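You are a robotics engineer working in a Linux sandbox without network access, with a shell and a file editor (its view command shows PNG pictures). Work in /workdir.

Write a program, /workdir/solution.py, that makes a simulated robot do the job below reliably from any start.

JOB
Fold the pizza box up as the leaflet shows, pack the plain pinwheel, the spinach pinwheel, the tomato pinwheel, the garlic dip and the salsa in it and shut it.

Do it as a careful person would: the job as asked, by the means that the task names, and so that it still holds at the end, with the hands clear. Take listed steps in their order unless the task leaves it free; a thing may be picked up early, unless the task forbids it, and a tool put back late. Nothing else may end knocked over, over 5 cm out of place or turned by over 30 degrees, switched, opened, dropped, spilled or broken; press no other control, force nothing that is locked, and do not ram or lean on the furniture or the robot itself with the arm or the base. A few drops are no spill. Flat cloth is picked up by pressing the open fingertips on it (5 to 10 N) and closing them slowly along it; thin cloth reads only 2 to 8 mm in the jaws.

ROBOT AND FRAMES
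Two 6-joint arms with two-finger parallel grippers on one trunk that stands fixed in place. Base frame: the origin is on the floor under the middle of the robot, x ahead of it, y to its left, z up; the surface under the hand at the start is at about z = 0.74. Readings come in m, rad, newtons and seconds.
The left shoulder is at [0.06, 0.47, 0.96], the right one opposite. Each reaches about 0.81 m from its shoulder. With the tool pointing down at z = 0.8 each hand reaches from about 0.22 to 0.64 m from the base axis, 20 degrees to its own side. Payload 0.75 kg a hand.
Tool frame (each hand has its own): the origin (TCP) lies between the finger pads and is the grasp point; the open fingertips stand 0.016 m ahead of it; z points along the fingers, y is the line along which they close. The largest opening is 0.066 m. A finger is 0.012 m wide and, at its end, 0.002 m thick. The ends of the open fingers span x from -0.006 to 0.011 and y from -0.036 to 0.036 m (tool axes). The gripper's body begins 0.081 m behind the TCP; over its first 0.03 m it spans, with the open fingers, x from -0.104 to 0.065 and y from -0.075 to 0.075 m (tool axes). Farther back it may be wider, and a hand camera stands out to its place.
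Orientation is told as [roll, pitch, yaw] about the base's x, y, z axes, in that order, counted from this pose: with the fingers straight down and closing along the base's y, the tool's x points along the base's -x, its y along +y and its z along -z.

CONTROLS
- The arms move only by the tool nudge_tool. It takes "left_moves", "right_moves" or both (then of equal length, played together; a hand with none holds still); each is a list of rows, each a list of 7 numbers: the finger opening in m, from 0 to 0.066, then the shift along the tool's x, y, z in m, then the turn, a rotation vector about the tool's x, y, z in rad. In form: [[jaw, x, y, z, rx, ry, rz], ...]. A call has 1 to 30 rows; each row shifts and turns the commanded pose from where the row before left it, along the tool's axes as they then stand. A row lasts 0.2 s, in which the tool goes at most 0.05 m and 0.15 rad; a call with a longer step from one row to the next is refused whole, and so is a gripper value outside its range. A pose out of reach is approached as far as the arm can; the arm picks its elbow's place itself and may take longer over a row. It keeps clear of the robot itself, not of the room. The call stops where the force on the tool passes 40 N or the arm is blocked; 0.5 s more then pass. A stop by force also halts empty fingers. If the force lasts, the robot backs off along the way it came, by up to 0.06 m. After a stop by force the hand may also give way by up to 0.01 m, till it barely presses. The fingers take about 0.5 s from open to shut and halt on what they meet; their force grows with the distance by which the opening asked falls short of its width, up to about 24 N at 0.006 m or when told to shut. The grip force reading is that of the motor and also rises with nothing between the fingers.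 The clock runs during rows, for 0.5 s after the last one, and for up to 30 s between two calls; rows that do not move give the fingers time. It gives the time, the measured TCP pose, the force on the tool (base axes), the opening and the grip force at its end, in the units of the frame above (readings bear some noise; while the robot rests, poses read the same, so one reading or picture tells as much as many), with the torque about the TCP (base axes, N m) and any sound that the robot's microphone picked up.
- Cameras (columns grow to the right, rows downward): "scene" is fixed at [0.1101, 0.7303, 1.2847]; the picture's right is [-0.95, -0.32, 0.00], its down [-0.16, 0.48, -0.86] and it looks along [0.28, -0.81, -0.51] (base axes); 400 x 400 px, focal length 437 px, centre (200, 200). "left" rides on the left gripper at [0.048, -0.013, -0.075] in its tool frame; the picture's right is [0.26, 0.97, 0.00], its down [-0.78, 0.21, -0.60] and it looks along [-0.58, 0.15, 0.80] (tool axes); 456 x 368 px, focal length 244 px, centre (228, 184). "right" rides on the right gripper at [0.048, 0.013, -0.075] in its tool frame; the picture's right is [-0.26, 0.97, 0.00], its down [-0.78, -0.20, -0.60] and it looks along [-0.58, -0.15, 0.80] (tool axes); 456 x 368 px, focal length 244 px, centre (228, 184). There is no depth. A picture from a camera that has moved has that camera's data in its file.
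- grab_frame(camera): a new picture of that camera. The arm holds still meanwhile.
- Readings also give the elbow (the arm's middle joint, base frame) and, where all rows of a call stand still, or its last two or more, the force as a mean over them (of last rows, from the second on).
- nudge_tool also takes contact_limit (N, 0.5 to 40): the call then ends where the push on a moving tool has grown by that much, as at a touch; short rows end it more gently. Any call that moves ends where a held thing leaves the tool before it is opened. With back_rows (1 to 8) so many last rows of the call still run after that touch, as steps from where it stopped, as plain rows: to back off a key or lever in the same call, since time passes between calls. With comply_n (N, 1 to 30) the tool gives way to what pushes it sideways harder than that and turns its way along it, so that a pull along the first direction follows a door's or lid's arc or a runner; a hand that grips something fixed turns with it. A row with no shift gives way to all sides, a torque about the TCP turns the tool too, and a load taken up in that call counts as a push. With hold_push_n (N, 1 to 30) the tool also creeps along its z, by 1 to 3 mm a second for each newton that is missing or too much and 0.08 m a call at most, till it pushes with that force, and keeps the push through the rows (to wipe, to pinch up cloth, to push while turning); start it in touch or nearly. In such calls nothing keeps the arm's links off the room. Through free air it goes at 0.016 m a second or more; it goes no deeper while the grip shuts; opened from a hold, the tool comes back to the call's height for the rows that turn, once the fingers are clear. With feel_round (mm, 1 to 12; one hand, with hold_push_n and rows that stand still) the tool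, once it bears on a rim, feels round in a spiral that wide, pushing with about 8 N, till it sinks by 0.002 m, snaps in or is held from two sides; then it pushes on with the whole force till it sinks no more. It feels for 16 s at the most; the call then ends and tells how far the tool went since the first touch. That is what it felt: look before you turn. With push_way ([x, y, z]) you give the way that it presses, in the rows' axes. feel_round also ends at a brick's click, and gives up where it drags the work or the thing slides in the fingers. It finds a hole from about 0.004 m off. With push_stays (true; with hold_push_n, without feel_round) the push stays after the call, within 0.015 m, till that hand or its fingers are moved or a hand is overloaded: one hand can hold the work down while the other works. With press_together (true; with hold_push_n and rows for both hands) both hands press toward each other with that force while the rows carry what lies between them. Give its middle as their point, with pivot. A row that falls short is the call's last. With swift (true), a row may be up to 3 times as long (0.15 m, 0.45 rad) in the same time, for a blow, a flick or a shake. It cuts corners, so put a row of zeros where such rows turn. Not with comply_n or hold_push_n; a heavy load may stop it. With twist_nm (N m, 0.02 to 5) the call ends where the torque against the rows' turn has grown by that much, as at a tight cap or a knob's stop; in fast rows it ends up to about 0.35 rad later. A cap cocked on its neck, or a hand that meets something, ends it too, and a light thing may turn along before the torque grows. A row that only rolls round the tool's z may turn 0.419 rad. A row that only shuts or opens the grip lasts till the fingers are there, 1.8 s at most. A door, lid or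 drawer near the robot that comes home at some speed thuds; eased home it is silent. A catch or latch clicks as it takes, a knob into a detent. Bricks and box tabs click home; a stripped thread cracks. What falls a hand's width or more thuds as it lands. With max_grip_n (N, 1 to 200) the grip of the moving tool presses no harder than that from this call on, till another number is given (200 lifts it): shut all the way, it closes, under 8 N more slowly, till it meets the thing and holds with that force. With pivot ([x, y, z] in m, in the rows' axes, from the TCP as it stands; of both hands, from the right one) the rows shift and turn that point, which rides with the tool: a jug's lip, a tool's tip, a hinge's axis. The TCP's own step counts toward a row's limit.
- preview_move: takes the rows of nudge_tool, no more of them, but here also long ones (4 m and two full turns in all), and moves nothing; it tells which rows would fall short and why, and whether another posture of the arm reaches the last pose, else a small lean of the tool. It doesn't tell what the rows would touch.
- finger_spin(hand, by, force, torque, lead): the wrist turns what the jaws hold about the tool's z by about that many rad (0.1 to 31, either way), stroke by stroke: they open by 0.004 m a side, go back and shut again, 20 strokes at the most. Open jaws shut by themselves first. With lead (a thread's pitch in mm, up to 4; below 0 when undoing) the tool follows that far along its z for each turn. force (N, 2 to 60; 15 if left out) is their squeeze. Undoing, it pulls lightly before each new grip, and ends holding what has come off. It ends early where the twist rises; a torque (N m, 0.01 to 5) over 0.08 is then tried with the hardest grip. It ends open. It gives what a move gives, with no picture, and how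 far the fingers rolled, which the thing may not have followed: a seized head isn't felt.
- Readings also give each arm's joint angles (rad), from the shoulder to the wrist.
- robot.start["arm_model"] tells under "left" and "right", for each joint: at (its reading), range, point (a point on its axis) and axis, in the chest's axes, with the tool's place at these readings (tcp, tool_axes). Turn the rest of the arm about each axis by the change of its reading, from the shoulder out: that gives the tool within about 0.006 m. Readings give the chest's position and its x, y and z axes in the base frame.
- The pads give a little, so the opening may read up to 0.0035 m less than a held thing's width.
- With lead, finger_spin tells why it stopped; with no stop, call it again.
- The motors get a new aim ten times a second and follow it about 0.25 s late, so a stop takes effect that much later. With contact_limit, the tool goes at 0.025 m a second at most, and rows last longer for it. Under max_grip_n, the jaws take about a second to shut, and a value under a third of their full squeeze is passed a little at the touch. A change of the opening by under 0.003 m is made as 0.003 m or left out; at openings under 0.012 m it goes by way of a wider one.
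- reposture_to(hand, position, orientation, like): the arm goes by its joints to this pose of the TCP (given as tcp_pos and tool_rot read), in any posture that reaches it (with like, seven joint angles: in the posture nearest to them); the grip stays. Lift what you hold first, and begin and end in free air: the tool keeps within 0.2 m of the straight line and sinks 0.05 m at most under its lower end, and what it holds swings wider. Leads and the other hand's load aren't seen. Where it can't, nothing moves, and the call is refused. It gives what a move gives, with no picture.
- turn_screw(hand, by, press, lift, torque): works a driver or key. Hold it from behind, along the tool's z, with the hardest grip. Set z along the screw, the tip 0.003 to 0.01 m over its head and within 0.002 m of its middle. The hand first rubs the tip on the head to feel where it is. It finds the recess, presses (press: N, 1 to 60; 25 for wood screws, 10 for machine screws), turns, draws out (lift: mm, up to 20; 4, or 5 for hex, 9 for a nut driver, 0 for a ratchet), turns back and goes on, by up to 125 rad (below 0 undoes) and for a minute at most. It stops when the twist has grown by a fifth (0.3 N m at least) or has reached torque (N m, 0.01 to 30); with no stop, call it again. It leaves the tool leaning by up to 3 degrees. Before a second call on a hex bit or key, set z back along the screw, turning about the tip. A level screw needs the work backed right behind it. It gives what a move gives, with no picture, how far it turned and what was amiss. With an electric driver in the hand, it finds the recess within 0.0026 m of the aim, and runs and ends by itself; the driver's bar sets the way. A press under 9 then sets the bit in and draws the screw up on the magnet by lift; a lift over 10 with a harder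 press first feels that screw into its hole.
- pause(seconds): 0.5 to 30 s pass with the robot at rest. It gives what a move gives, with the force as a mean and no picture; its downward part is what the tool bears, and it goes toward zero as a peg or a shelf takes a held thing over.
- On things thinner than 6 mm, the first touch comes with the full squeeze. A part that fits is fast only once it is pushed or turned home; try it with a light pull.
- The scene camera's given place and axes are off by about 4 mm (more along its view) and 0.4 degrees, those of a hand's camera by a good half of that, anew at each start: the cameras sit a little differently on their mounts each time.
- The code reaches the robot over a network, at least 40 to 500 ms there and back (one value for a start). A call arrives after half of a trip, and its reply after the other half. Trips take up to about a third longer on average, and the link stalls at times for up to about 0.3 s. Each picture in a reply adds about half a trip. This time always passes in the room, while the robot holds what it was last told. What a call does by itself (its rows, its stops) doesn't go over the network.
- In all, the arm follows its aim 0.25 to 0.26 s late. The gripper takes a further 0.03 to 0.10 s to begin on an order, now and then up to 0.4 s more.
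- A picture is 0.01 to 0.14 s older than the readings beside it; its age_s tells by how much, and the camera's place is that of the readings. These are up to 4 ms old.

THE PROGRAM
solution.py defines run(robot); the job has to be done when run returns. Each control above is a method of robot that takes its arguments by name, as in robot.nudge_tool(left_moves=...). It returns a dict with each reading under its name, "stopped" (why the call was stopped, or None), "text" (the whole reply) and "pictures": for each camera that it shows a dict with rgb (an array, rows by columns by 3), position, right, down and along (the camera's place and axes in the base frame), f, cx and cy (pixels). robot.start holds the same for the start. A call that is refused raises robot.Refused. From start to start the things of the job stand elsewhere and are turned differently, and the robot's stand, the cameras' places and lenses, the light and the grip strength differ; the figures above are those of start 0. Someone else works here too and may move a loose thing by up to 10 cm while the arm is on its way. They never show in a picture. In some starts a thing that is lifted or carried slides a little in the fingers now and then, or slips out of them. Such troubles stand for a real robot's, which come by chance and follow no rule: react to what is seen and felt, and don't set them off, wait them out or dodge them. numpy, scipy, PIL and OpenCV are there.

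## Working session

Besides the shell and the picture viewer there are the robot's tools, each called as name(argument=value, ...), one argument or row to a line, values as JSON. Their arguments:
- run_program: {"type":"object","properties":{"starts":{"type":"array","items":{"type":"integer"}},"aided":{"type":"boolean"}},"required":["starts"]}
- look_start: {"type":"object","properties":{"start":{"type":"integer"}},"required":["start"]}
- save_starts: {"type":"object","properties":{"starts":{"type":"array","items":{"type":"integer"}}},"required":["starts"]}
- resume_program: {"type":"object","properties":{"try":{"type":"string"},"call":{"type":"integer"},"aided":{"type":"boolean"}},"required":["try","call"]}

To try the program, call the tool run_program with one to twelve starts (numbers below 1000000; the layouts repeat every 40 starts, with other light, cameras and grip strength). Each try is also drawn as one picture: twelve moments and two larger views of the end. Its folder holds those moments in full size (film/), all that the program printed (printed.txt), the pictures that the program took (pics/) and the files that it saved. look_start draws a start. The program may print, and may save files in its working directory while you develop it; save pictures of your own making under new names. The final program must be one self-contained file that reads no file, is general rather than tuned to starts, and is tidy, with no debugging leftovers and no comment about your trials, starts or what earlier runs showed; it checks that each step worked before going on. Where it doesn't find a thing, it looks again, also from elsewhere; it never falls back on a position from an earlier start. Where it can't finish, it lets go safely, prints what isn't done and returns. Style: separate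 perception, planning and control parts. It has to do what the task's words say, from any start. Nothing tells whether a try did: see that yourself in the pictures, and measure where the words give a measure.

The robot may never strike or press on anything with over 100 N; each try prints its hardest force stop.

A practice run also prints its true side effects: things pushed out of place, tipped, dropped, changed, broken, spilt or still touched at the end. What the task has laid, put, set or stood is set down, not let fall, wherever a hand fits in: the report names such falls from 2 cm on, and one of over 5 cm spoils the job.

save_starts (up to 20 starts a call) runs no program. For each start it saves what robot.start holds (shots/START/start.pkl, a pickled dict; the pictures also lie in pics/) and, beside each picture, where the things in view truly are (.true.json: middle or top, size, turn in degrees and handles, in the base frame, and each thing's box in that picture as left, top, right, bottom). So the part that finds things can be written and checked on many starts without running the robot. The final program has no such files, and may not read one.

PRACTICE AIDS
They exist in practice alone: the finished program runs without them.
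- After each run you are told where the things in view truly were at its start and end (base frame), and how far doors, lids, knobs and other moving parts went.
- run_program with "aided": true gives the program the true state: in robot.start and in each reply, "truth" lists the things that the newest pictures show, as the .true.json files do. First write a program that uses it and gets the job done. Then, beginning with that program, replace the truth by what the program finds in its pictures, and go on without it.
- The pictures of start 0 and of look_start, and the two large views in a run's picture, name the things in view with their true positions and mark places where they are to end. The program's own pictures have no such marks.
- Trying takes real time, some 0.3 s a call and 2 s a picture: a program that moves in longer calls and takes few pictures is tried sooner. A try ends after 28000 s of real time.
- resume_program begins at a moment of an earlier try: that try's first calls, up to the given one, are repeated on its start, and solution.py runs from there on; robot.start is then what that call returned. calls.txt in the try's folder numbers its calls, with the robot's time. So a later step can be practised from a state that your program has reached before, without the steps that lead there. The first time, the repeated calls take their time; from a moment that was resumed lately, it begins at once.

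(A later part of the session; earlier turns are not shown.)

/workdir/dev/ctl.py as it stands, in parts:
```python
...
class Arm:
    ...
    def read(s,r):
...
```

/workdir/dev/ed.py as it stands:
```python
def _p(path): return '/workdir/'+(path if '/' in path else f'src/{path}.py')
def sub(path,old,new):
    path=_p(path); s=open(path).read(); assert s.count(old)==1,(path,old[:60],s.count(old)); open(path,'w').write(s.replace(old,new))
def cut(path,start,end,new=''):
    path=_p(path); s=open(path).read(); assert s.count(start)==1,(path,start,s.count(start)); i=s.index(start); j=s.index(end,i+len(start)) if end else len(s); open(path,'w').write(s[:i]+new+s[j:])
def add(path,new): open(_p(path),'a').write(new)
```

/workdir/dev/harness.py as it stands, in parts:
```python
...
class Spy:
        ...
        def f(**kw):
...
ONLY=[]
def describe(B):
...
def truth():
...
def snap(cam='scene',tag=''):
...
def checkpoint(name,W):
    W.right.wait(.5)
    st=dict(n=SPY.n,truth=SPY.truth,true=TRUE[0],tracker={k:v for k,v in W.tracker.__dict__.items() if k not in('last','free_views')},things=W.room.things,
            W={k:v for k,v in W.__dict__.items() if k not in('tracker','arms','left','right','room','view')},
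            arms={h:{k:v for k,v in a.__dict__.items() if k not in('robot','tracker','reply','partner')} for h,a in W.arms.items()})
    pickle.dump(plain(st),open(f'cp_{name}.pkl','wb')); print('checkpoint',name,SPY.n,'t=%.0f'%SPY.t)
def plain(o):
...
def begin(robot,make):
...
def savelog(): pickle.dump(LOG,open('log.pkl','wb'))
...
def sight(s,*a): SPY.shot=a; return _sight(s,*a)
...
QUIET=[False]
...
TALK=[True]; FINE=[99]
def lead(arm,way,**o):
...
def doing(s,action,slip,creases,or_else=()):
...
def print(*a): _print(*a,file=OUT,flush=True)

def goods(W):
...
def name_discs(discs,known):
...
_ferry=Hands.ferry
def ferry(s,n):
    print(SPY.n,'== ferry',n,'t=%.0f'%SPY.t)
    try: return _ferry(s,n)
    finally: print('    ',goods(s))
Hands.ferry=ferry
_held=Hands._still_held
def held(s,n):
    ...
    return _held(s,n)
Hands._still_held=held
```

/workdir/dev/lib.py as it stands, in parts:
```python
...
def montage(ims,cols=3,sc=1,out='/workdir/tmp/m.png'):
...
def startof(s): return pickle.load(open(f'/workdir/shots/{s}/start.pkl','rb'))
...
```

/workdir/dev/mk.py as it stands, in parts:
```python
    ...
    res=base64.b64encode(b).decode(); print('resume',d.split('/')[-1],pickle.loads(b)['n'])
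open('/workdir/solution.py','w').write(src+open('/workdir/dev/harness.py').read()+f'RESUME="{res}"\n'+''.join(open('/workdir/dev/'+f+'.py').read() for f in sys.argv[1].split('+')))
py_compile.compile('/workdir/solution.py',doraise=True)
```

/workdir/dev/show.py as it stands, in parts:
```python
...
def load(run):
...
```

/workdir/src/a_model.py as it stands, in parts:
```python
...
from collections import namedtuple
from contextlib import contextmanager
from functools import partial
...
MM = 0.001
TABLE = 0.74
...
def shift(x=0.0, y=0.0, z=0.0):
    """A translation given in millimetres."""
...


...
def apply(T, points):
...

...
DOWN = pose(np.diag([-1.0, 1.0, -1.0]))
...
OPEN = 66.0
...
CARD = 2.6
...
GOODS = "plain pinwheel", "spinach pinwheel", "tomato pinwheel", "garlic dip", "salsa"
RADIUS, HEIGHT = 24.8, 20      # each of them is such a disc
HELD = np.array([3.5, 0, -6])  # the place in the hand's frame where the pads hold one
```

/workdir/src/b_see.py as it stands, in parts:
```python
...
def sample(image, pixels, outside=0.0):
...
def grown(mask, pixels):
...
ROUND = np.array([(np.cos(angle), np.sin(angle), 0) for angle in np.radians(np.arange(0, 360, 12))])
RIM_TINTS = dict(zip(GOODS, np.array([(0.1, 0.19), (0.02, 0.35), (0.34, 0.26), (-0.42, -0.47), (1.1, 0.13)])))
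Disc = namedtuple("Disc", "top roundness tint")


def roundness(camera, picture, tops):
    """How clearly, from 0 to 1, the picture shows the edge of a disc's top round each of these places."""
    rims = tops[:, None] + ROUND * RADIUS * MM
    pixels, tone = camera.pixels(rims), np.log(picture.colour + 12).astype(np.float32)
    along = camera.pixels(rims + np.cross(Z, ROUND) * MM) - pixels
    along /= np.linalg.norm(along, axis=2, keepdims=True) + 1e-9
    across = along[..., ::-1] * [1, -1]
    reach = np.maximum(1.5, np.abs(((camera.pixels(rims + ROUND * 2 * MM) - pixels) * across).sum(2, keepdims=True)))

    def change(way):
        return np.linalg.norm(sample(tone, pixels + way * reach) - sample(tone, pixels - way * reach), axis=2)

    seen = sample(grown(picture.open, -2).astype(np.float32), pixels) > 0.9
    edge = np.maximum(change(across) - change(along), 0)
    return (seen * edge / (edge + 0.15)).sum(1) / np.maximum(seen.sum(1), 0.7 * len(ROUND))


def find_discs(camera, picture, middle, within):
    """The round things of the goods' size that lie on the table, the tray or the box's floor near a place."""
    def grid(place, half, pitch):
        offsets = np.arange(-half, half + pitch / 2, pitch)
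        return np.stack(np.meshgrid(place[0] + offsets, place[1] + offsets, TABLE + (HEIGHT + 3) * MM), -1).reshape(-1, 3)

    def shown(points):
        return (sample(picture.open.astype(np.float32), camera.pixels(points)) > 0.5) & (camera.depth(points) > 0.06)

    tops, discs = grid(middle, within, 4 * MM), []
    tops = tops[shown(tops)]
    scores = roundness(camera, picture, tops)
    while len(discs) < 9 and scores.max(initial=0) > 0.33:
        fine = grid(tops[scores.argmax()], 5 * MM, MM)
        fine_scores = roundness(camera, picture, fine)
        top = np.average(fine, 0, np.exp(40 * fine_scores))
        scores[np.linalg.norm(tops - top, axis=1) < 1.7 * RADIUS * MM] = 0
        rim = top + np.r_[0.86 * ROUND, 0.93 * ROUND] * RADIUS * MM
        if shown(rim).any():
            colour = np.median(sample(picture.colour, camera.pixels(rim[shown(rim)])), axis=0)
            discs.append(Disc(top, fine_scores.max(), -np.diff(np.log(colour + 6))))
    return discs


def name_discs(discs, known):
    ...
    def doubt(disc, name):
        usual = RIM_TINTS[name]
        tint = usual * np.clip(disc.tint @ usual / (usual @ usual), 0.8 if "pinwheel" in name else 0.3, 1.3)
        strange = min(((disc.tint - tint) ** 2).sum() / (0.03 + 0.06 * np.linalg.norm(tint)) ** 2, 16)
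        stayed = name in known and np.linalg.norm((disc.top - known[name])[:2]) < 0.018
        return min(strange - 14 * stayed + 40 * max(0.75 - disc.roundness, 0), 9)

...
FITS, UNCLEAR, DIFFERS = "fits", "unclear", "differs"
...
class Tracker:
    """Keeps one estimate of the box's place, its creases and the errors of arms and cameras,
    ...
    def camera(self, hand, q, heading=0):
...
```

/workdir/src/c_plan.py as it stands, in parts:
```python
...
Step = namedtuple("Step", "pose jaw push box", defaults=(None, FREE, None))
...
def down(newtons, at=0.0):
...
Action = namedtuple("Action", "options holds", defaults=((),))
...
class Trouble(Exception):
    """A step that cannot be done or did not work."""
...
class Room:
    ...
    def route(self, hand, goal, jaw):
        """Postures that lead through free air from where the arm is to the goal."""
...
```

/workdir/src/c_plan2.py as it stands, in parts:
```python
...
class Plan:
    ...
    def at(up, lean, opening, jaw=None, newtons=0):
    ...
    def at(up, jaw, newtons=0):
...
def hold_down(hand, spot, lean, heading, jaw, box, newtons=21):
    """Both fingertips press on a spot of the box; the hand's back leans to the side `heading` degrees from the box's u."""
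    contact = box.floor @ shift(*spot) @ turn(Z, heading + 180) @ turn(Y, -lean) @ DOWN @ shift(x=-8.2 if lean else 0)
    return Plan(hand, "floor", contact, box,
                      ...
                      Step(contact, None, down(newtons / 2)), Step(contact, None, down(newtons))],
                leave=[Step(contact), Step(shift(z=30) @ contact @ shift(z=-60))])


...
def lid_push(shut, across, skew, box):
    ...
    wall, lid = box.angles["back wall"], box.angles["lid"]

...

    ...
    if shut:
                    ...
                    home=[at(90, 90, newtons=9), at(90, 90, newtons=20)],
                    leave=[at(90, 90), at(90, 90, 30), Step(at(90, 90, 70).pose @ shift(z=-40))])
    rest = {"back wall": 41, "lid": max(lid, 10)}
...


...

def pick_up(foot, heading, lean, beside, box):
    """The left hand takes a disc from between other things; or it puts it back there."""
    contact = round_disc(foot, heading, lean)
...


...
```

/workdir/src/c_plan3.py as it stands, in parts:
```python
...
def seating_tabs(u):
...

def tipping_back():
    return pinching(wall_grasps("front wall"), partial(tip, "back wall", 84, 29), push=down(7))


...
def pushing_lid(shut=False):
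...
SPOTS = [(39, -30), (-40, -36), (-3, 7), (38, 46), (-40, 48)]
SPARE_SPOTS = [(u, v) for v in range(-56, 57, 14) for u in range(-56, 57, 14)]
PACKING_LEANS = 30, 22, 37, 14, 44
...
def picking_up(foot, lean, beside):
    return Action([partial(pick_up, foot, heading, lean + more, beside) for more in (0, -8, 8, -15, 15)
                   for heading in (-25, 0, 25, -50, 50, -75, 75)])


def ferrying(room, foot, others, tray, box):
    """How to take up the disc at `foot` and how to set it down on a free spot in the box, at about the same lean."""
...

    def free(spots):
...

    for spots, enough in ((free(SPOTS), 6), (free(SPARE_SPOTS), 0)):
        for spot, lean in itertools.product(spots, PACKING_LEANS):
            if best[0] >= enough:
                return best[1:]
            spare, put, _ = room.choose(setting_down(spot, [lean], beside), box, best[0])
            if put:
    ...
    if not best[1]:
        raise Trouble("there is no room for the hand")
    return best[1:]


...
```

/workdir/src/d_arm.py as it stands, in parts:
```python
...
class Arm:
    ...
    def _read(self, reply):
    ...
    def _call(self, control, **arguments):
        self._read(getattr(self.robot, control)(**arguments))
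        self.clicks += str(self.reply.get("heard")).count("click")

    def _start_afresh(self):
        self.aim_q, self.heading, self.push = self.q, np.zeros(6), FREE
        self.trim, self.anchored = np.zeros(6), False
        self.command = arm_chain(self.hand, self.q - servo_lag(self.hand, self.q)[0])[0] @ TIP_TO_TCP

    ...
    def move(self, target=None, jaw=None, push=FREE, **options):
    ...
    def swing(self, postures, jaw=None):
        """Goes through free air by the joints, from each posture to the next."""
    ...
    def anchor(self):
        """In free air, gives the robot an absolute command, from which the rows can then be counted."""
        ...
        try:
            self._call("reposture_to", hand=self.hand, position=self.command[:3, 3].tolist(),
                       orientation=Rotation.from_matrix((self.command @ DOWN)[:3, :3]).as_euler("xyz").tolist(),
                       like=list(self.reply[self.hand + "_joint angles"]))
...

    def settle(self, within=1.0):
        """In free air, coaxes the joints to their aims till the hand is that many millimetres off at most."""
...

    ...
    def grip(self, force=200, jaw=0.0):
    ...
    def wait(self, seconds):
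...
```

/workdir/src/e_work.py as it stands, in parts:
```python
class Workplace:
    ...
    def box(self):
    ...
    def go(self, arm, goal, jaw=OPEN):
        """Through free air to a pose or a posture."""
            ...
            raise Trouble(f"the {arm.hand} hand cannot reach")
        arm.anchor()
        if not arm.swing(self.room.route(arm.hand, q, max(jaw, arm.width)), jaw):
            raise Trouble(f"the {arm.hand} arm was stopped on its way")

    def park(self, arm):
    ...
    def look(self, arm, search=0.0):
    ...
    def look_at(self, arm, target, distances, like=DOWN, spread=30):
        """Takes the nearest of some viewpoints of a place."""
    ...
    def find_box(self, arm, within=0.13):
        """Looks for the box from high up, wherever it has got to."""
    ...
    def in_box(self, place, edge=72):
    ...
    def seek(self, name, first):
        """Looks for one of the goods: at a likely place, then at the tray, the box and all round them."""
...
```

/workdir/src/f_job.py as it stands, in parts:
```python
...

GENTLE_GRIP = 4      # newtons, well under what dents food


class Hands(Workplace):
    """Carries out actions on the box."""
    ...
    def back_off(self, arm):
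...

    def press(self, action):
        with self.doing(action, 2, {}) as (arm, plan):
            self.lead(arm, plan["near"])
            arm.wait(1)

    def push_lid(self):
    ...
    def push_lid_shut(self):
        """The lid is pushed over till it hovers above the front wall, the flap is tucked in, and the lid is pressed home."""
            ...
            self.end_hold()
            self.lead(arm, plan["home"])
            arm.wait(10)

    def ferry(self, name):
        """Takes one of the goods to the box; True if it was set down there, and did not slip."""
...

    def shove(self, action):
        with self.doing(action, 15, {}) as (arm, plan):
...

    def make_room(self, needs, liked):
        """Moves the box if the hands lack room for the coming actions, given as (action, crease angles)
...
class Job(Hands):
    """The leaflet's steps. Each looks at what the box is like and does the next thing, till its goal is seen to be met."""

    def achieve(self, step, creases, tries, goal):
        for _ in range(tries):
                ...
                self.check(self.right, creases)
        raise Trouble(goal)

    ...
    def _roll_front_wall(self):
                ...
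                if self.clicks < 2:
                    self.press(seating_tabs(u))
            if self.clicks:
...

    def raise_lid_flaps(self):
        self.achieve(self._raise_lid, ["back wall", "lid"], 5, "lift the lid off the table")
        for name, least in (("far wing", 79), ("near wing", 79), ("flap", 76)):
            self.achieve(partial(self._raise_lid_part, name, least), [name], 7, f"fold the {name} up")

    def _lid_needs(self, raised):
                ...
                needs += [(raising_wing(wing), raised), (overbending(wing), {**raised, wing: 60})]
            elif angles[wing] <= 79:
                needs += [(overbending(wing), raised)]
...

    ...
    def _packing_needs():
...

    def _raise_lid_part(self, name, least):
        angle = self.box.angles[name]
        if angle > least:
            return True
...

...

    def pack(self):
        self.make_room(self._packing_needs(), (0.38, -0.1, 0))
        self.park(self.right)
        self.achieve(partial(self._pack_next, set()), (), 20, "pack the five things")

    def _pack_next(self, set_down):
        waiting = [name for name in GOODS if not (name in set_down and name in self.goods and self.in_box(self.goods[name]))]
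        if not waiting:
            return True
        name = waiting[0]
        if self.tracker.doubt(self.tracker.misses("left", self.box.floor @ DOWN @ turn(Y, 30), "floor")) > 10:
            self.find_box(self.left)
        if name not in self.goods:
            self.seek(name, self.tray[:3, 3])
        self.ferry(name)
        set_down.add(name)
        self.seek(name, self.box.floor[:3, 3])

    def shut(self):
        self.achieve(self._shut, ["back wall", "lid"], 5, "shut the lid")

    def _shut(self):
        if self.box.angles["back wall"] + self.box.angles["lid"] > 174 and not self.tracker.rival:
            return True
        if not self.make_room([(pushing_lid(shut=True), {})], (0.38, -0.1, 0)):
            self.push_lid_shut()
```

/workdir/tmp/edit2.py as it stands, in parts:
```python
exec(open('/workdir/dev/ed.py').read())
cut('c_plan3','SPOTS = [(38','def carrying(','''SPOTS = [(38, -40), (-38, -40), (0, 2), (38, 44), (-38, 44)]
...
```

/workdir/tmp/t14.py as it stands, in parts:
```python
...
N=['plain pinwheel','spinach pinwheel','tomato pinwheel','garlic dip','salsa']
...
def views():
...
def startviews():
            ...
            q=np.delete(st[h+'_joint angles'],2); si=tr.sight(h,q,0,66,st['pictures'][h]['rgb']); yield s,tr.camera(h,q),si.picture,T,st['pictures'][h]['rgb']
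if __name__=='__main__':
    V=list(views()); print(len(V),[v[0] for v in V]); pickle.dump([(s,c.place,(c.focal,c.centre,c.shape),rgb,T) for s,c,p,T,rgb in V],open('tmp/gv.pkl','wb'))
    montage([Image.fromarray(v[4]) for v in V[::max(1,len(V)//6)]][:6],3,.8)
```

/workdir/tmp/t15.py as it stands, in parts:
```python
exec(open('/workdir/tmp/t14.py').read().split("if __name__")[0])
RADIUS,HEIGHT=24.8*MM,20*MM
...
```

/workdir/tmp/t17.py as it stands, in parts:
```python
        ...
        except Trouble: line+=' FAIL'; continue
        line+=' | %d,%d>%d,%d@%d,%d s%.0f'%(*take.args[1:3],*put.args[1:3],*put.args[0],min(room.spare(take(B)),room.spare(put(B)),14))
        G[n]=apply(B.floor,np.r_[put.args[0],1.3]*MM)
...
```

```bash
cd /workdir
cat > tmp/edit3.py <<'E'
exec(open('/workdir/dev/ed.py').read())
cut('b_see','def roundness(','def find_discs(','''def roundness(camera, picture, tops):
    """How clearly, from 0 to 1, the picture shows the edge of a disc's top round each of these places.
    Where the disc's side shows, that is in shade and so has to be darker than the top."""
    rims = tops[:, None] + ROUND * RADIUS * MM
    pixels, tone = camera.pixels(rims), np.log(picture.colour + 12).astype(np.float32)
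    along = camera.pixels(rims + np.cross(Z, ROUND) * MM) - pixels
    along /= np.linalg.norm(along, axis=2, keepdims=True) + 1e-9
    outward = along[..., ::-1] * [-1, 1]
    reach, side = (((camera.pixels(rims + way * MM) - pixels) * outward).sum(2) for way in (ROUND * 2, -Z * HEIGHT))

    def change(way):
        way = way * np.maximum(reach, 1.5)[..., None]
        return sample(tone, pixels + way) - sample(tone, pixels - way)

    across, seen = change(outward), sample(grown(picture.open, -2).astype(np.float32), pixels) > 0.9
    edge = np.maximum(np.linalg.norm(across, axis=2) - np.linalg.norm(change(along), axis=2), 0)
    edge[(side > 3) & (across.sum(2) > 0)] = 0
    return (seen * edge / (edge + 0.15)).sum(1) / np.maximum(seen.sum(1), 0.7 * len(ROUND))


''')
sub('c_plan2','''                leave=[Step(contact), Step(shift(z=30) @ contact @ shift(z=-60))])''',
'''                leave=[Step(contact, None, down(newtons * k)) for k in (0.6, 0.3, 0)]
                + [Step(shift(z=z) @ contact) for z in (3, 7)] + [Step(shift(z=30) @ contact @ shift(z=-60))])''')
sub('c_plan2','''                    leave=[at(90, 90), at(90, 90, 30), Step(''','''                    leave=[at(90, 90, newtons=newtons) for newtons in (12, 6, 3, 0, 0)]
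                    + [at(90, 90, away) for away in (2, 4, 7, 11, 30)] + [Step(''')
sub('c_plan3','''def tipping_back():''','''def pressing_lid():
    return Action([partial(hold_down, "right", (0, v, 49), lean, -90, OPEN, newtons=18) for v in (45, 20) for lean in (10, 22, 32)])


def tipping_back():''')
sub('f_job','''    def press(self, action):
        with self.doing(action, 2, {}) as (arm, plan):
            self.lead(arm, plan["near"])
            arm.wait(1)
''','''    def press(self, action, seconds, creases=()):
        """Presses on the box, and tells how many millimetres above their aim the fingertips have stayed."""
        with self.doing(action, 2, creases) as (arm, plan):
            self.lead(arm, plan["near"])
            arm.wait(seconds)
            return (arm.pose - plan.contact)[2, 3] / MM
''')
sub('f_job','self.press(seating_tabs(u))','self.press(seating_tabs(u), 1)')
sub('f_job','''            self.lead(arm, plan["home"])
            arm.wait(10)''','''            self.lead(arm, plan["home"])
            arm.wait(5)''')
cut('f_job','    def shut(self):',None,'''    def shut(self):
        self.achieve(self._shut, ["back wall", "lid"], 10, "shut the lid")

    def _shut(self):
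        slope, pressed, self.lid_pressed = self.box.angles["back wall"] + self.box.angles["lid"], self.lid_pressed, False
        if pressed and slope > 177:
            return True
        if slope > 168:
            self.lid_pressed = self.press(pressing_lid(), 10, {"back wall": 3, "lid": 4}) < 10
        elif not self.make_room([(pushing_lid(shut=True), {})], (0.38, -0.1, 0)):
            self.push_lid_shut()

    def clear_hands(self):
        for arm in (self.left, self.right):
            try:
                self.park(arm)
            except Trouble:
                with suppress(Trouble):
                    self.back_off(arm)


def run(robot):
    job = Job(robot)
    stages = [("find the blank and the tray", job.survey),
              ("fold the sides up", job.raise_sides),
              ("turn the front ears in", partial(job.turn_ears_in, "front")),
              ("roll the front wall over", job.roll_front_wall),
              ("turn the back ears in", partial(job.turn_ears_in, "back")),
              ("fold the lid's wings and flap up", job.raise_lid_flaps),
              ("fold the back wall up", job.raise_back_wall),
              ("pack the pinwheels and the dips", job.pack),
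              ("shut the lid", job.shut)]
    try:
        while stages:
            stages[0][1]()
            print("Done:", stages.pop(0)[0])
    except Trouble as trouble:
        print(f"Stopped: {trouble}. Not done: {'; '.join(name for name, _ in stages)}.")
    finally:
        job.clear_hands()
''')
sub('f_job','''    def achieve(self''','''    lid_pressed = False

    def achieve(self''')
sub('f_job','        raise Trouble(goal)','        raise Trouble(f"could not {goal}")')
sub('a_model','import contextmanager','import contextmanager, suppress')
sub('d_arm','''        self._read(getattr(self.robot, control)(**arguments))
''','''        try:
            self._read(getattr(self.robot, control)(**arguments))
        except self.robot.Refused as refusal:
            if control == "nudge_tool":
                self._start_afresh()
            raise Trouble(f"the {self.hand} arm refused: {refusal}") from refusal
''')
cut('d_arm','''        try:
            self._call("reposture_to"''','    def settle','''        with suppress(Trouble):
            self._call("reposture_to", hand=self.hand, position=self.command[:3, 3].tolist(),
                       orientation=Rotation.from_matrix((self.command @ DOWN)[:3, :3]).as_euler("xyz").tolist(),
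                       like=list(self.reply[self.hand + "_joint angles"]))
            self.anchored = True

''')
E
python3 tmp/edit3.py && cat > tmp/t19.py <<'E'
exec(open('/workdir/dev/lib.py').read())
for r in sys.argv[1:]:
  s=int(r.split('start')[1]); line=[]
  for k,l in enumerate(x for x in pickle.load(open(f'/workdir/runs/{r}/log.pkl','rb')) if x['kind']=='shot'):
    if 'discs' not in l: continue
    tr=Tracker(startof(s)); tr.state=l['fit']; tr.covariance=l['P']; tr.white['left']=l['white']
    si=tr.sight(*l['args'],l['pic']['rgb']); cam=tr.camera('left',si.q,si.heading); T={n:np.array(t['centre']) for n,t in l['truth'].items() if n in GOODS}
    D=find_discs(cam,si.picture,np.mean(list(T.values()),0),.2); F=name_discs(D,{})
    print(k,' '.join('%s%.2f(%.0f,%.0f)'%(n[:2],d.roundness,*(d.top-T.get(n,d.top*9))[:2]*1e3) for n,d in F.items()),'|',' '.join('%.2f%s'%(d.roundness,np.round(d.tint,2).tolist()) for d in D if d.roundness>.55 and not any(d is e for e in F.values())))
E
python3 tmp/t19.py 061_start0
```

```text
0 sa0.87(-3,5) sp0.84(-4,6) ga0.86(-2,6) | 
1 to0.88(-4,5) ga0.87(-1,6) sp0.87(-3,6) pl0.83(-4,7) sa0.85(-2,5) | 
2 pl0.91(-4,9) | 
4  | 
5 sp0.91(-4,7) ga0.88(-1,8) | 
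7 pl0.83(1,7) sp0.67(1,5) | 
8 to0.92(-4,6) sa0.67(-1,8) | 
10 to0.81(-0,5) pl0.74(1,6) | 
11 ga0.87(-2,6) sa0.85(-3,3) | 
13 to0.81(-1,5) pl0.84(0,6) ga0.83(-0,5) | 
14 pl0.72(3,5) | 
16 ga0.85(-0,5) pl0.82(2,7) to0.77(-0,5) sp0.58(3,4) sa0.65(1,4) | 
```

```bash
cd /workdir && python3 - <<'E'
exec(open('/workdir/dev/lib.py').read())
L=[x for x in pickle.load(open('/workdir/runs/061_start0/log.pkl','rb')) if x['kind']=='shot']
montage([Image.fromarray(L[k]['pic']['rgb']) for k in (2,3,4,10,13,16)],3,.85)
E
```

```text
(no output)
```

View /workdir/tmp/m.png

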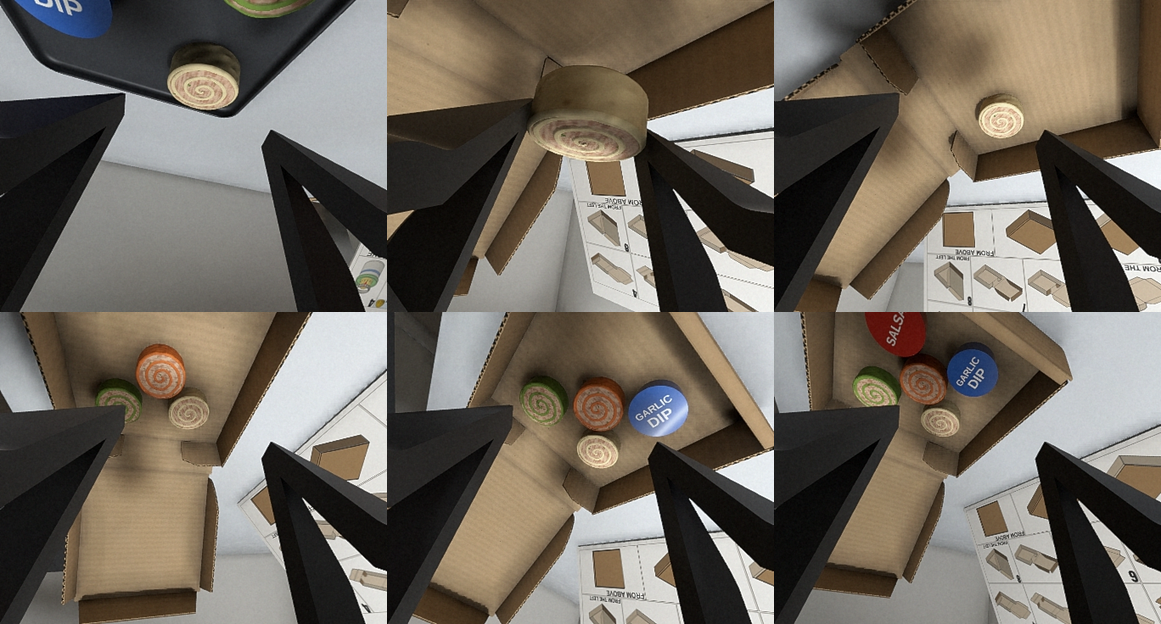

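```bash
cd /workdir && cat > tmp/t20.py <<'E'
exec(open('/workdir/dev/lib.py').read())
L=[x for x in pickle.load(open('/workdir/runs/061_start0/log.pkl','rb')) if x['kind']=='shot']
for k in (10,13,16):
    l=L[k]; tr=Tracker(startof(0)); tr.state=l['fit']; tr.covariance=l['P']; tr.white['left']=l['white']
    si=tr.sight(*l['args'],l['pic']['rgb']); cam=tr.camera('left',si.q,si.heading); c=np.array(l['truth']['spinach pinwheel']['centre'])+[0,0,.01]
    print(k,np.round([roundness(cam,si.picture,c+np.array([[x,y,0] for x in (-2,0,2)])*MM).max() for y in range(0,21,2)],2).tolist())
    D=find_discs(cam,si.picture,c,.03); print([(np.round((d.top-c)*1e3).tolist(),round(d.roundness,2),np.round(d.tint,2).tolist()) for d in D])
E
python3 tmp/t20.py
```

```text
10 [0.46, 0.57, 0.57, 0.53, 0.34, 0.3, 0.3, 0.17, 0.18, 0.2, 0.21]
[]
13 [0.4, 0.47, 0.51, 0.49, 0.41, 0.39, 0.25, 0.22, 0.26, 0.27, 0.27]
[([-1.0, 4.0, 0.0], np.float64(0.52), [0.12999999523162842, 0.3400000035762787])]
16 [0.48, 0.55, 0.57, 0.55, 0.44, 0.36, 0.29, 0.27, 0.22, 0.21, 0.19]
[([3.0, 4.0, 0.0], np.float64(0.58), [0.0, 0.47999998927116394])]
```

```bash
cd /workdir && python3 - <<'E'
exec(open('/workdir/dev/ed.py').read())
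sub('b_see','''    along = camera.pixels(rims + np.cross(Z, ROUND) * MM) - pixels
''','''    tone += 2 * (tone - tone.mean(2, keepdims=True))
    along = camera.pixels(rims + np.cross(Z, ROUND) * MM) - pixels
''')
sub('b_see','edge / (edge + 0.15)','edge / (edge + 0.18)')
E
python3 tmp/t20.py; sed -i 's/np.mean(list(T.values()),0),.2)/np.array([.42,.05,0]),.32)/' tmp/t19.py; python3 tmp/t19.py 061_start0 062_start0
cat > tmp/t21.py <<'E'
exec(open('/workdir/tmp/t14.py').read().split("\nif __name__")[0])
ok=bad=missed=0; sc=[]
for s,cam,P,T,rgb in list(views())+list(startviews()):
    if not all(n in T for n in N): continue
    D=find_discs(cam,P,np.array([.45,.1,.744]),.34); F=name_discs(D,{}); C=np.array([T[n]['centre'] for n in N])
    for n,d in F.items():
        e=np.linalg.norm(C[:,:2]-d.top[:2],axis=1)
        if e[N.index(n)]<.04: ok+=1
        else: bad+=1; print('BAD',s,n,'is',N[e.argmin()] if e.min()<.04 else np.round(d.top*1e3),'%.2f'%d.roundness,np.round(d.tint*100))
    for d in D:
        e=np.linalg.norm(C[:,:2]-d.top[:2],axis=1)
        if e.min()<.03 and d.roundness>.7 and not any(d is x for x in F.values()): missed+=1; print('unnamed',s,N[e.argmin()],'%.2f'%d.roundness,np.round(d.tint*100))
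print(ok,bad,missed)
E
python3 tmp/t21.py
```

```text
10 [0.49, 0.56, 0.57, 0.54, 0.39, 0.33, 0.29, 0.18, 0.19, 0.19, 0.21]
[]
13 [0.49, 0.57, 0.61, 0.58, 0.5, 0.42, 0.36, 0.27, 0.34, 0.29, 0.3]
[([1.0, 4.0, 0.0], np.float64(0.63), [0.10999999940395355, 0.3799999952316284])]
16 [0.53, 0.59, 0.61, 0.6, 0.47, 0.37, 0.32, 0.29, 0.24, 0.2, 0.19]
[([2.0, 4.0, -0.0], np.float64(0.62), [-0.0, 0.49000000953674316])]
0 sa0.93(-3,6) sp0.88(-4,6) ga0.87(-2,6) | 
1 sa0.91(-2,5) to0.89(-4,5) sp0.87(-3,6) ga0.87(-1,6) pl0.81(-4,7) | 
2 pl0.90(-4,9) | 
4 pl0.81(-1,6) | 
5 sp0.91(-4,7) ga0.91(-1,7) | 
7 pl0.81(1,7) sp0.72(2,5) | 
8 to0.92(-4,7) sa0.74(-1,8) | 
10 to0.85(-0,4) pl0.71(1,6) | 
11 ga0.89(-2,6) sa0.90(-2,3) | 
13 ga0.89(-1,5) to0.84(-0,5) pl0.82(0,6) sp0.63(1,4) | 
14 sa0.91(-3,5) pl0.70(3,5) | 
16 ga0.92(-0,5) to0.83(0,5) pl0.79(2,7) sa0.72(1,4) sp0.62(2,4) | 
0 sa0.93(-3,6) sp0.88(-4,6) ga0.87(-2,6) | 
1 sa0.91(-2,5) to0.89(-4,5) sp0.87(-3,6) ga0.87(-1,6) pl0.80(-4,7) | 
2 pl0.91(-4,9) sp0.60(-4,7) | 
4 pl0.82(0,7) | 
5 sp0.91(-3,7) ga0.90(-0,7) | 
7 pl0.81(1,7) sp0.69(2,5) | 
8 to0.92(-4,6) sa0.76(-1,8) | 
10 to0.83(-0,6) pl0.69(1,7) | 
11 sa0.84(-3,3) ga0.89(-2,6) | 
13 ga0.89(-1,6) to0.84(0,6) pl0.81(0,7) sp0.61(1,5) | 
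14 sa0.92(-3,5) pl0.71(2,5) | 
16 ga0.92(-0,5) to0.82(1,5) pl0.78(2,7) sa0.73(-0,4) sp0.63(2,5) | 
BAD 2 plain pinwheel is tomato pinwheel 0.59 [18. 26.]
BAD 0 tomato pinwheel is [ 394. -225.  763.] 0.64 [30. 26.]
BAD 0 tomato pinwheel is [ 399. -241.  763.] 0.64 [32. 24.]
unnamed 13 garlic dip 0.82 [-2. -0.]
300 3 1
```

```bash
cd /workdir && cat > tmp/edit4.py <<'E'
exec(open('/workdir/dev/ed.py').read())
sub('b_see','''RIM_TINTS = dict(zip(GOODS, np.array([(0.1, 0.19), (0.02, 0.35), (0.34, 0.26), (-0.42, -0.47), (1.1, 0.13)])))
''','''# For each of the goods: its rim's tint (log red/green, log green/blue), the share of that tint
# which glare may leave, and how round it has to look not to be taken for a piece of card.
LOOKS = dict(zip(GOODS, [((0.1, 0.19), 0.8, 0.78), ((0.02, 0.37), 0.8, 0.68), ((0.34, 0.26), 0.8, 0.79),
                         ((-0.42, -0.47), 0.3, 0.7), ((1.1, 0.13), 0.3, 0.7)]))
''')
cut('b_see','''        usual = RIM_TINTS[name]''','''        strange =''','''        usual, palest, round_enough = map(np.array, LOOKS[name])
        tint = usual * np.clip(disc.tint @ usual / (usual @ usual), palest, 1.4)
''')
sub('b_see','40 * max(0.75 - disc.roundness, 0)','60 * max(round_enough - disc.roundness, 0)')
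sub('e_work','''        arm.anchor()
        if not arm.swing(self.room.route(arm.hand, q, max(jaw, arm.width)), jaw):''','''        arm.anchor()
        jaw = 0 if arm.loaded else jaw
        if not arm.swing(self.room.route(arm.hand, q, max(jaw, arm.width)), jaw):''')
cut('f_job','    def ferry(self, name):','    def shove(','''    def ferry(self, name, box_just_seen):
        """Takes one of the goods to a free spot in the box and sets it down there."""
        arm = self.left
        taking, put = self._come_to(name)
        self.lead(arm, taking["near"][:-1])
        arm.settle(2)
        try:
            self.lead(arm, taking["near"][-1:], pace=0.5)
            arm.grip(GENTLE_GRIP)
            self._feel_for(name)
            self.lead(arm, taking["leave"], pace=0.6)
            self._feel_for(name)
            self.go(arm, put(self.box).start.pose)
            self._feel_for(name)
            if self.look(arm) == DIFFERS and not box_just_seen:
                raise Trouble("the box is not where it was")
            putting = put(self.box)
            self.lead(arm, putting["near"], pace=0.5)
            self._feel_for(name)
        except Trouble:
            self._put_back(taking)
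            raise
        self.goods[name] = apply(putting.contact, HELD * MM) * [1, 1, 0] + Z * (TABLE + CARD * MM)
        self._let_go(putting["leave"])

    def _come_to(self, name):
        """Brings the open hand up to one of the goods and sees that it is still there: (plan to take it, way to put it)."""
        for _ in range(5):
            foot, others = self.goods[name], [place for other, place in self.goods.items() if other != name]
            take, put = ferrying(self.room, foot, others, self.tray, self.box)
            self.go(self.left, take(foot, self.box).start.pose)
            if name not in self.spot(foot, 0.13):
                self.seek(name, foot)
            elif np.linalg.norm(self.goods[name] - foot) < 0.012:
                return take(self.goods[name], self.box), put
        raise Trouble(f"the {name} does not keep its place")

    def _feel_for(self, name):
        self.left.loaded = 2 * RADIUS - 8 < self.left.width < 2 * RADIUS + 4
        if not self.left.loaded:
            raise Trouble(f"the {name} is not in the fingers")

    def _put_back(self, taking):
        arm = self.left
        if arm.loaded:
            with suppress(Trouble):
                self.go(arm, taking["leave"][0].pose)
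            arm.move(shift(z=(taking.contact - arm.aim)[2, 3] / MM) @ arm.aim, pace=0.5)
        self._let_go([Step(arm.aim, 58), Step(shift(z=50) @ arm.aim)])

    def _let_go(self, way):
        self.left.loaded = False
        self.lead(self.left, way[:1] * 3)
        self.lead(self.left, way[1:], max_grip_n=200)

''')
cut('f_job','    def pack(self):','    def shut(self):','''    def pack(self):
        self.achieve(lambda: not self.make_room(self._packing_needs(), PACKING_PLACE), ["back wall"], 5, "make room for packing")
        self.park(self.right)
        self.achieve(self._pack_next, (), 20, "pack the five things")

    def _pack_next(self):
        if self.mishap:
            self.find_box(self.left)
            self.look_at(self.left, self.box.floor[:3, 3], (0.22, 0.34))
            self.spot(self.box.floor[:3, 3], 0.2)
        waiting = [name for name in GOODS if not (name in self.set_down and name in self.goods and self.in_box(self.goods[name]))]
        if not waiting:
            return True
        name, box_just_seen, self.mishap = waiting[0], self.mishap, True
        if box_just_seen or name not in self.goods:
            self.seek(name, self.goods.get(name, self.tray[:3, 3]))
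        self.ferry(name, box_just_seen)
        self.set_down |= {name}
        self.seek(name, self.box.floor[:3, 3])
        self.mishap = False

''')
sub('f_job','    lid_pressed = False\n','    set_down, mishap, lid_pressed = frozenset(), False, False\n')
s=open('/workdir/src/f_job.py').read().replace('(0.38, -0.1, 0)','PACKING_PLACE'); open('/workdir/src/f_job.py','w').write(s)
sub('f_job','GENTLE_GRIP = 4      # newtons, well under what dents food\n','''GENTLE_GRIP = 4                  # newtons, well under what dents food
PACKING_PLACE = 0.375, -0.1, 0   # where both hands reach the box best once its walls stand
STANDING = 76                    # degrees from which a wing or the flap finds its way into the box
''')
sub('f_job','''        for name, least in (("far wing", 79), ("near wing", 79), ("flap", 76)):
            self.achieve(partial(self._raise_lid_part, name, least), [name], 7,''','''        for name in ("far wing", "near wing", "flap"):
            self.achieve(partial(self._raise_lid_part, name), [name], 7,''')
sub('f_job','angles[wing] <= 79','angles[wing] <= STANDING')
sub('f_job','def _raise_lid_part(self, name, least):','def _raise_lid_part(self, name):')
sub('f_job','if angle > least:','if angle > STANDING:')
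sub('c_plan2','def pick_up(foot, heading, lean, beside, box):','def pick_up(heading, lean, beside, foot, box):')
sub('c_plan2','from between other things; or it puts it back there."""','from between other things."""')
sub('c_plan3','partial(pick_up, foot, heading, lean + more, beside) for','partial(pick_up, heading, lean + more, beside, foot) for')
sub('c_plan3','''    for spots, enough in ((free(SPOTS), 6), (free(SPARE_SPOTS), 0)):
        for spot, lean in itertools.product(spots, PACKING_LEANS):
            if best[0] >= enough:
                return best[1:]
''','''    for spots, enough in ((free(SPOTS), 6), (free(SPARE_SPOTS), 0)):
        for spot, lean in itertools.product(spots, PACKING_LEANS):
            if best[0] >= enough:
                break
''')
sub('c_plan3','''        raise Trouble("there is no room for the hand")
    return best[1:]''','''        raise Trouble("there is no room for the hand")
    return partial(pick_up, *best[1].args[:-1]), best[2]''')
sub('dev/harness.py','def ferry(s,n):','def ferry(s,n,b):'); sub('dev/harness.py','_ferry(s,n)','_ferry(s,n,b)')
sub('dev/harness.py','_held=Hands._still_held','_held=Hands._feel_for'); sub('dev/harness.py','Hands._still_held=held','Hands._feel_for=held')
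open('/workdir/dev/h5.py','w').write('''def run(robot):
    W=begin(robot,Job); QUIET[0]=True; TALK[0]=False; LIMIT[0]=SPY.t+2600
    stages=[('s',W.survey),('a',W.raise_sides),('b',partial(W.turn_ears_in,'front')),('c',W.roll_front_wall),('d',partial(W.turn_ears_in,'back')),
            ('e',W.raise_lid_flaps),('f',W.raise_back_wall),('g',W.pack),('h',W.shut)]
    try:
        for name,f in stages:
            if name in getattr(W,'done',''): continue
            ONLY[:]=[] if name in 'sabc' else ["FBE","NBE","BW","L","FWi","NWi","FL"]
            f(); snap(); W.done=getattr(W,'done','')+name; print(SPY.n,'DONE',name,'t=%.0f'%SPY.t,describe(truth()),goods(W) if name in 'gh' else ''); checkpoint(name,W)
        W.clear_hands(); snap(); print('END',describe(truth()))
    except (Trouble,Enough) as t: print('TROUBLE',repr(t))
    finally: savelog()
''')
sub('dev/harness.py',"; print('checkpoint',name,SPY.n,'t=%.0f'%SPY.t)","")
E
python3 tmp/edit4.py && sed -i 's/take.args\[1:3\]/take.args[:2]/; s/take(B)/take(G[n],B)/' tmp/t17.py && python3 tmp/t17.py | sed -n '1p;6p;14p' && python3 tmp/t21.py && python3 dev/mk.py h5
```

```text
0 y-100 need [14, 14, 14] | -50,37>0,37@39,-30 s13 | -25,30>-26,30@-40,-36 s14 | -75,30>-26,30@-3,7 s14 | -25,30>-26,30@38,46 s13 | -25,30>-26,30@-40,48 s8 0.5s
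5 y-100 need [14, 14, 14] | -25,37>0,37@39,-30 s13 | -25,30>-26,30@-40,-36 s14 | -25,45>-26,30@-3,7 s10 | -50,30>-26,30@38,46 s13 | -50,30>-26,30@-40,48 s8 0.6s
13 y-120 need [9, 14, 5] | -75,44>0,44@39,-30 s9 | -25,37>-26,37@-40,-36 s11 | -25,30>-26,30@-3,7 s14 | -50,30>-26,30@38,46 s14 | -25,30>-26,30@-40,48 s9 0.5s
BAD 9 plain pinwheel is tomato pinwheel 0.81 [20. 24.]
unnamed 13 garlic dip 0.82 [-2. -0.]
299 1 1
```

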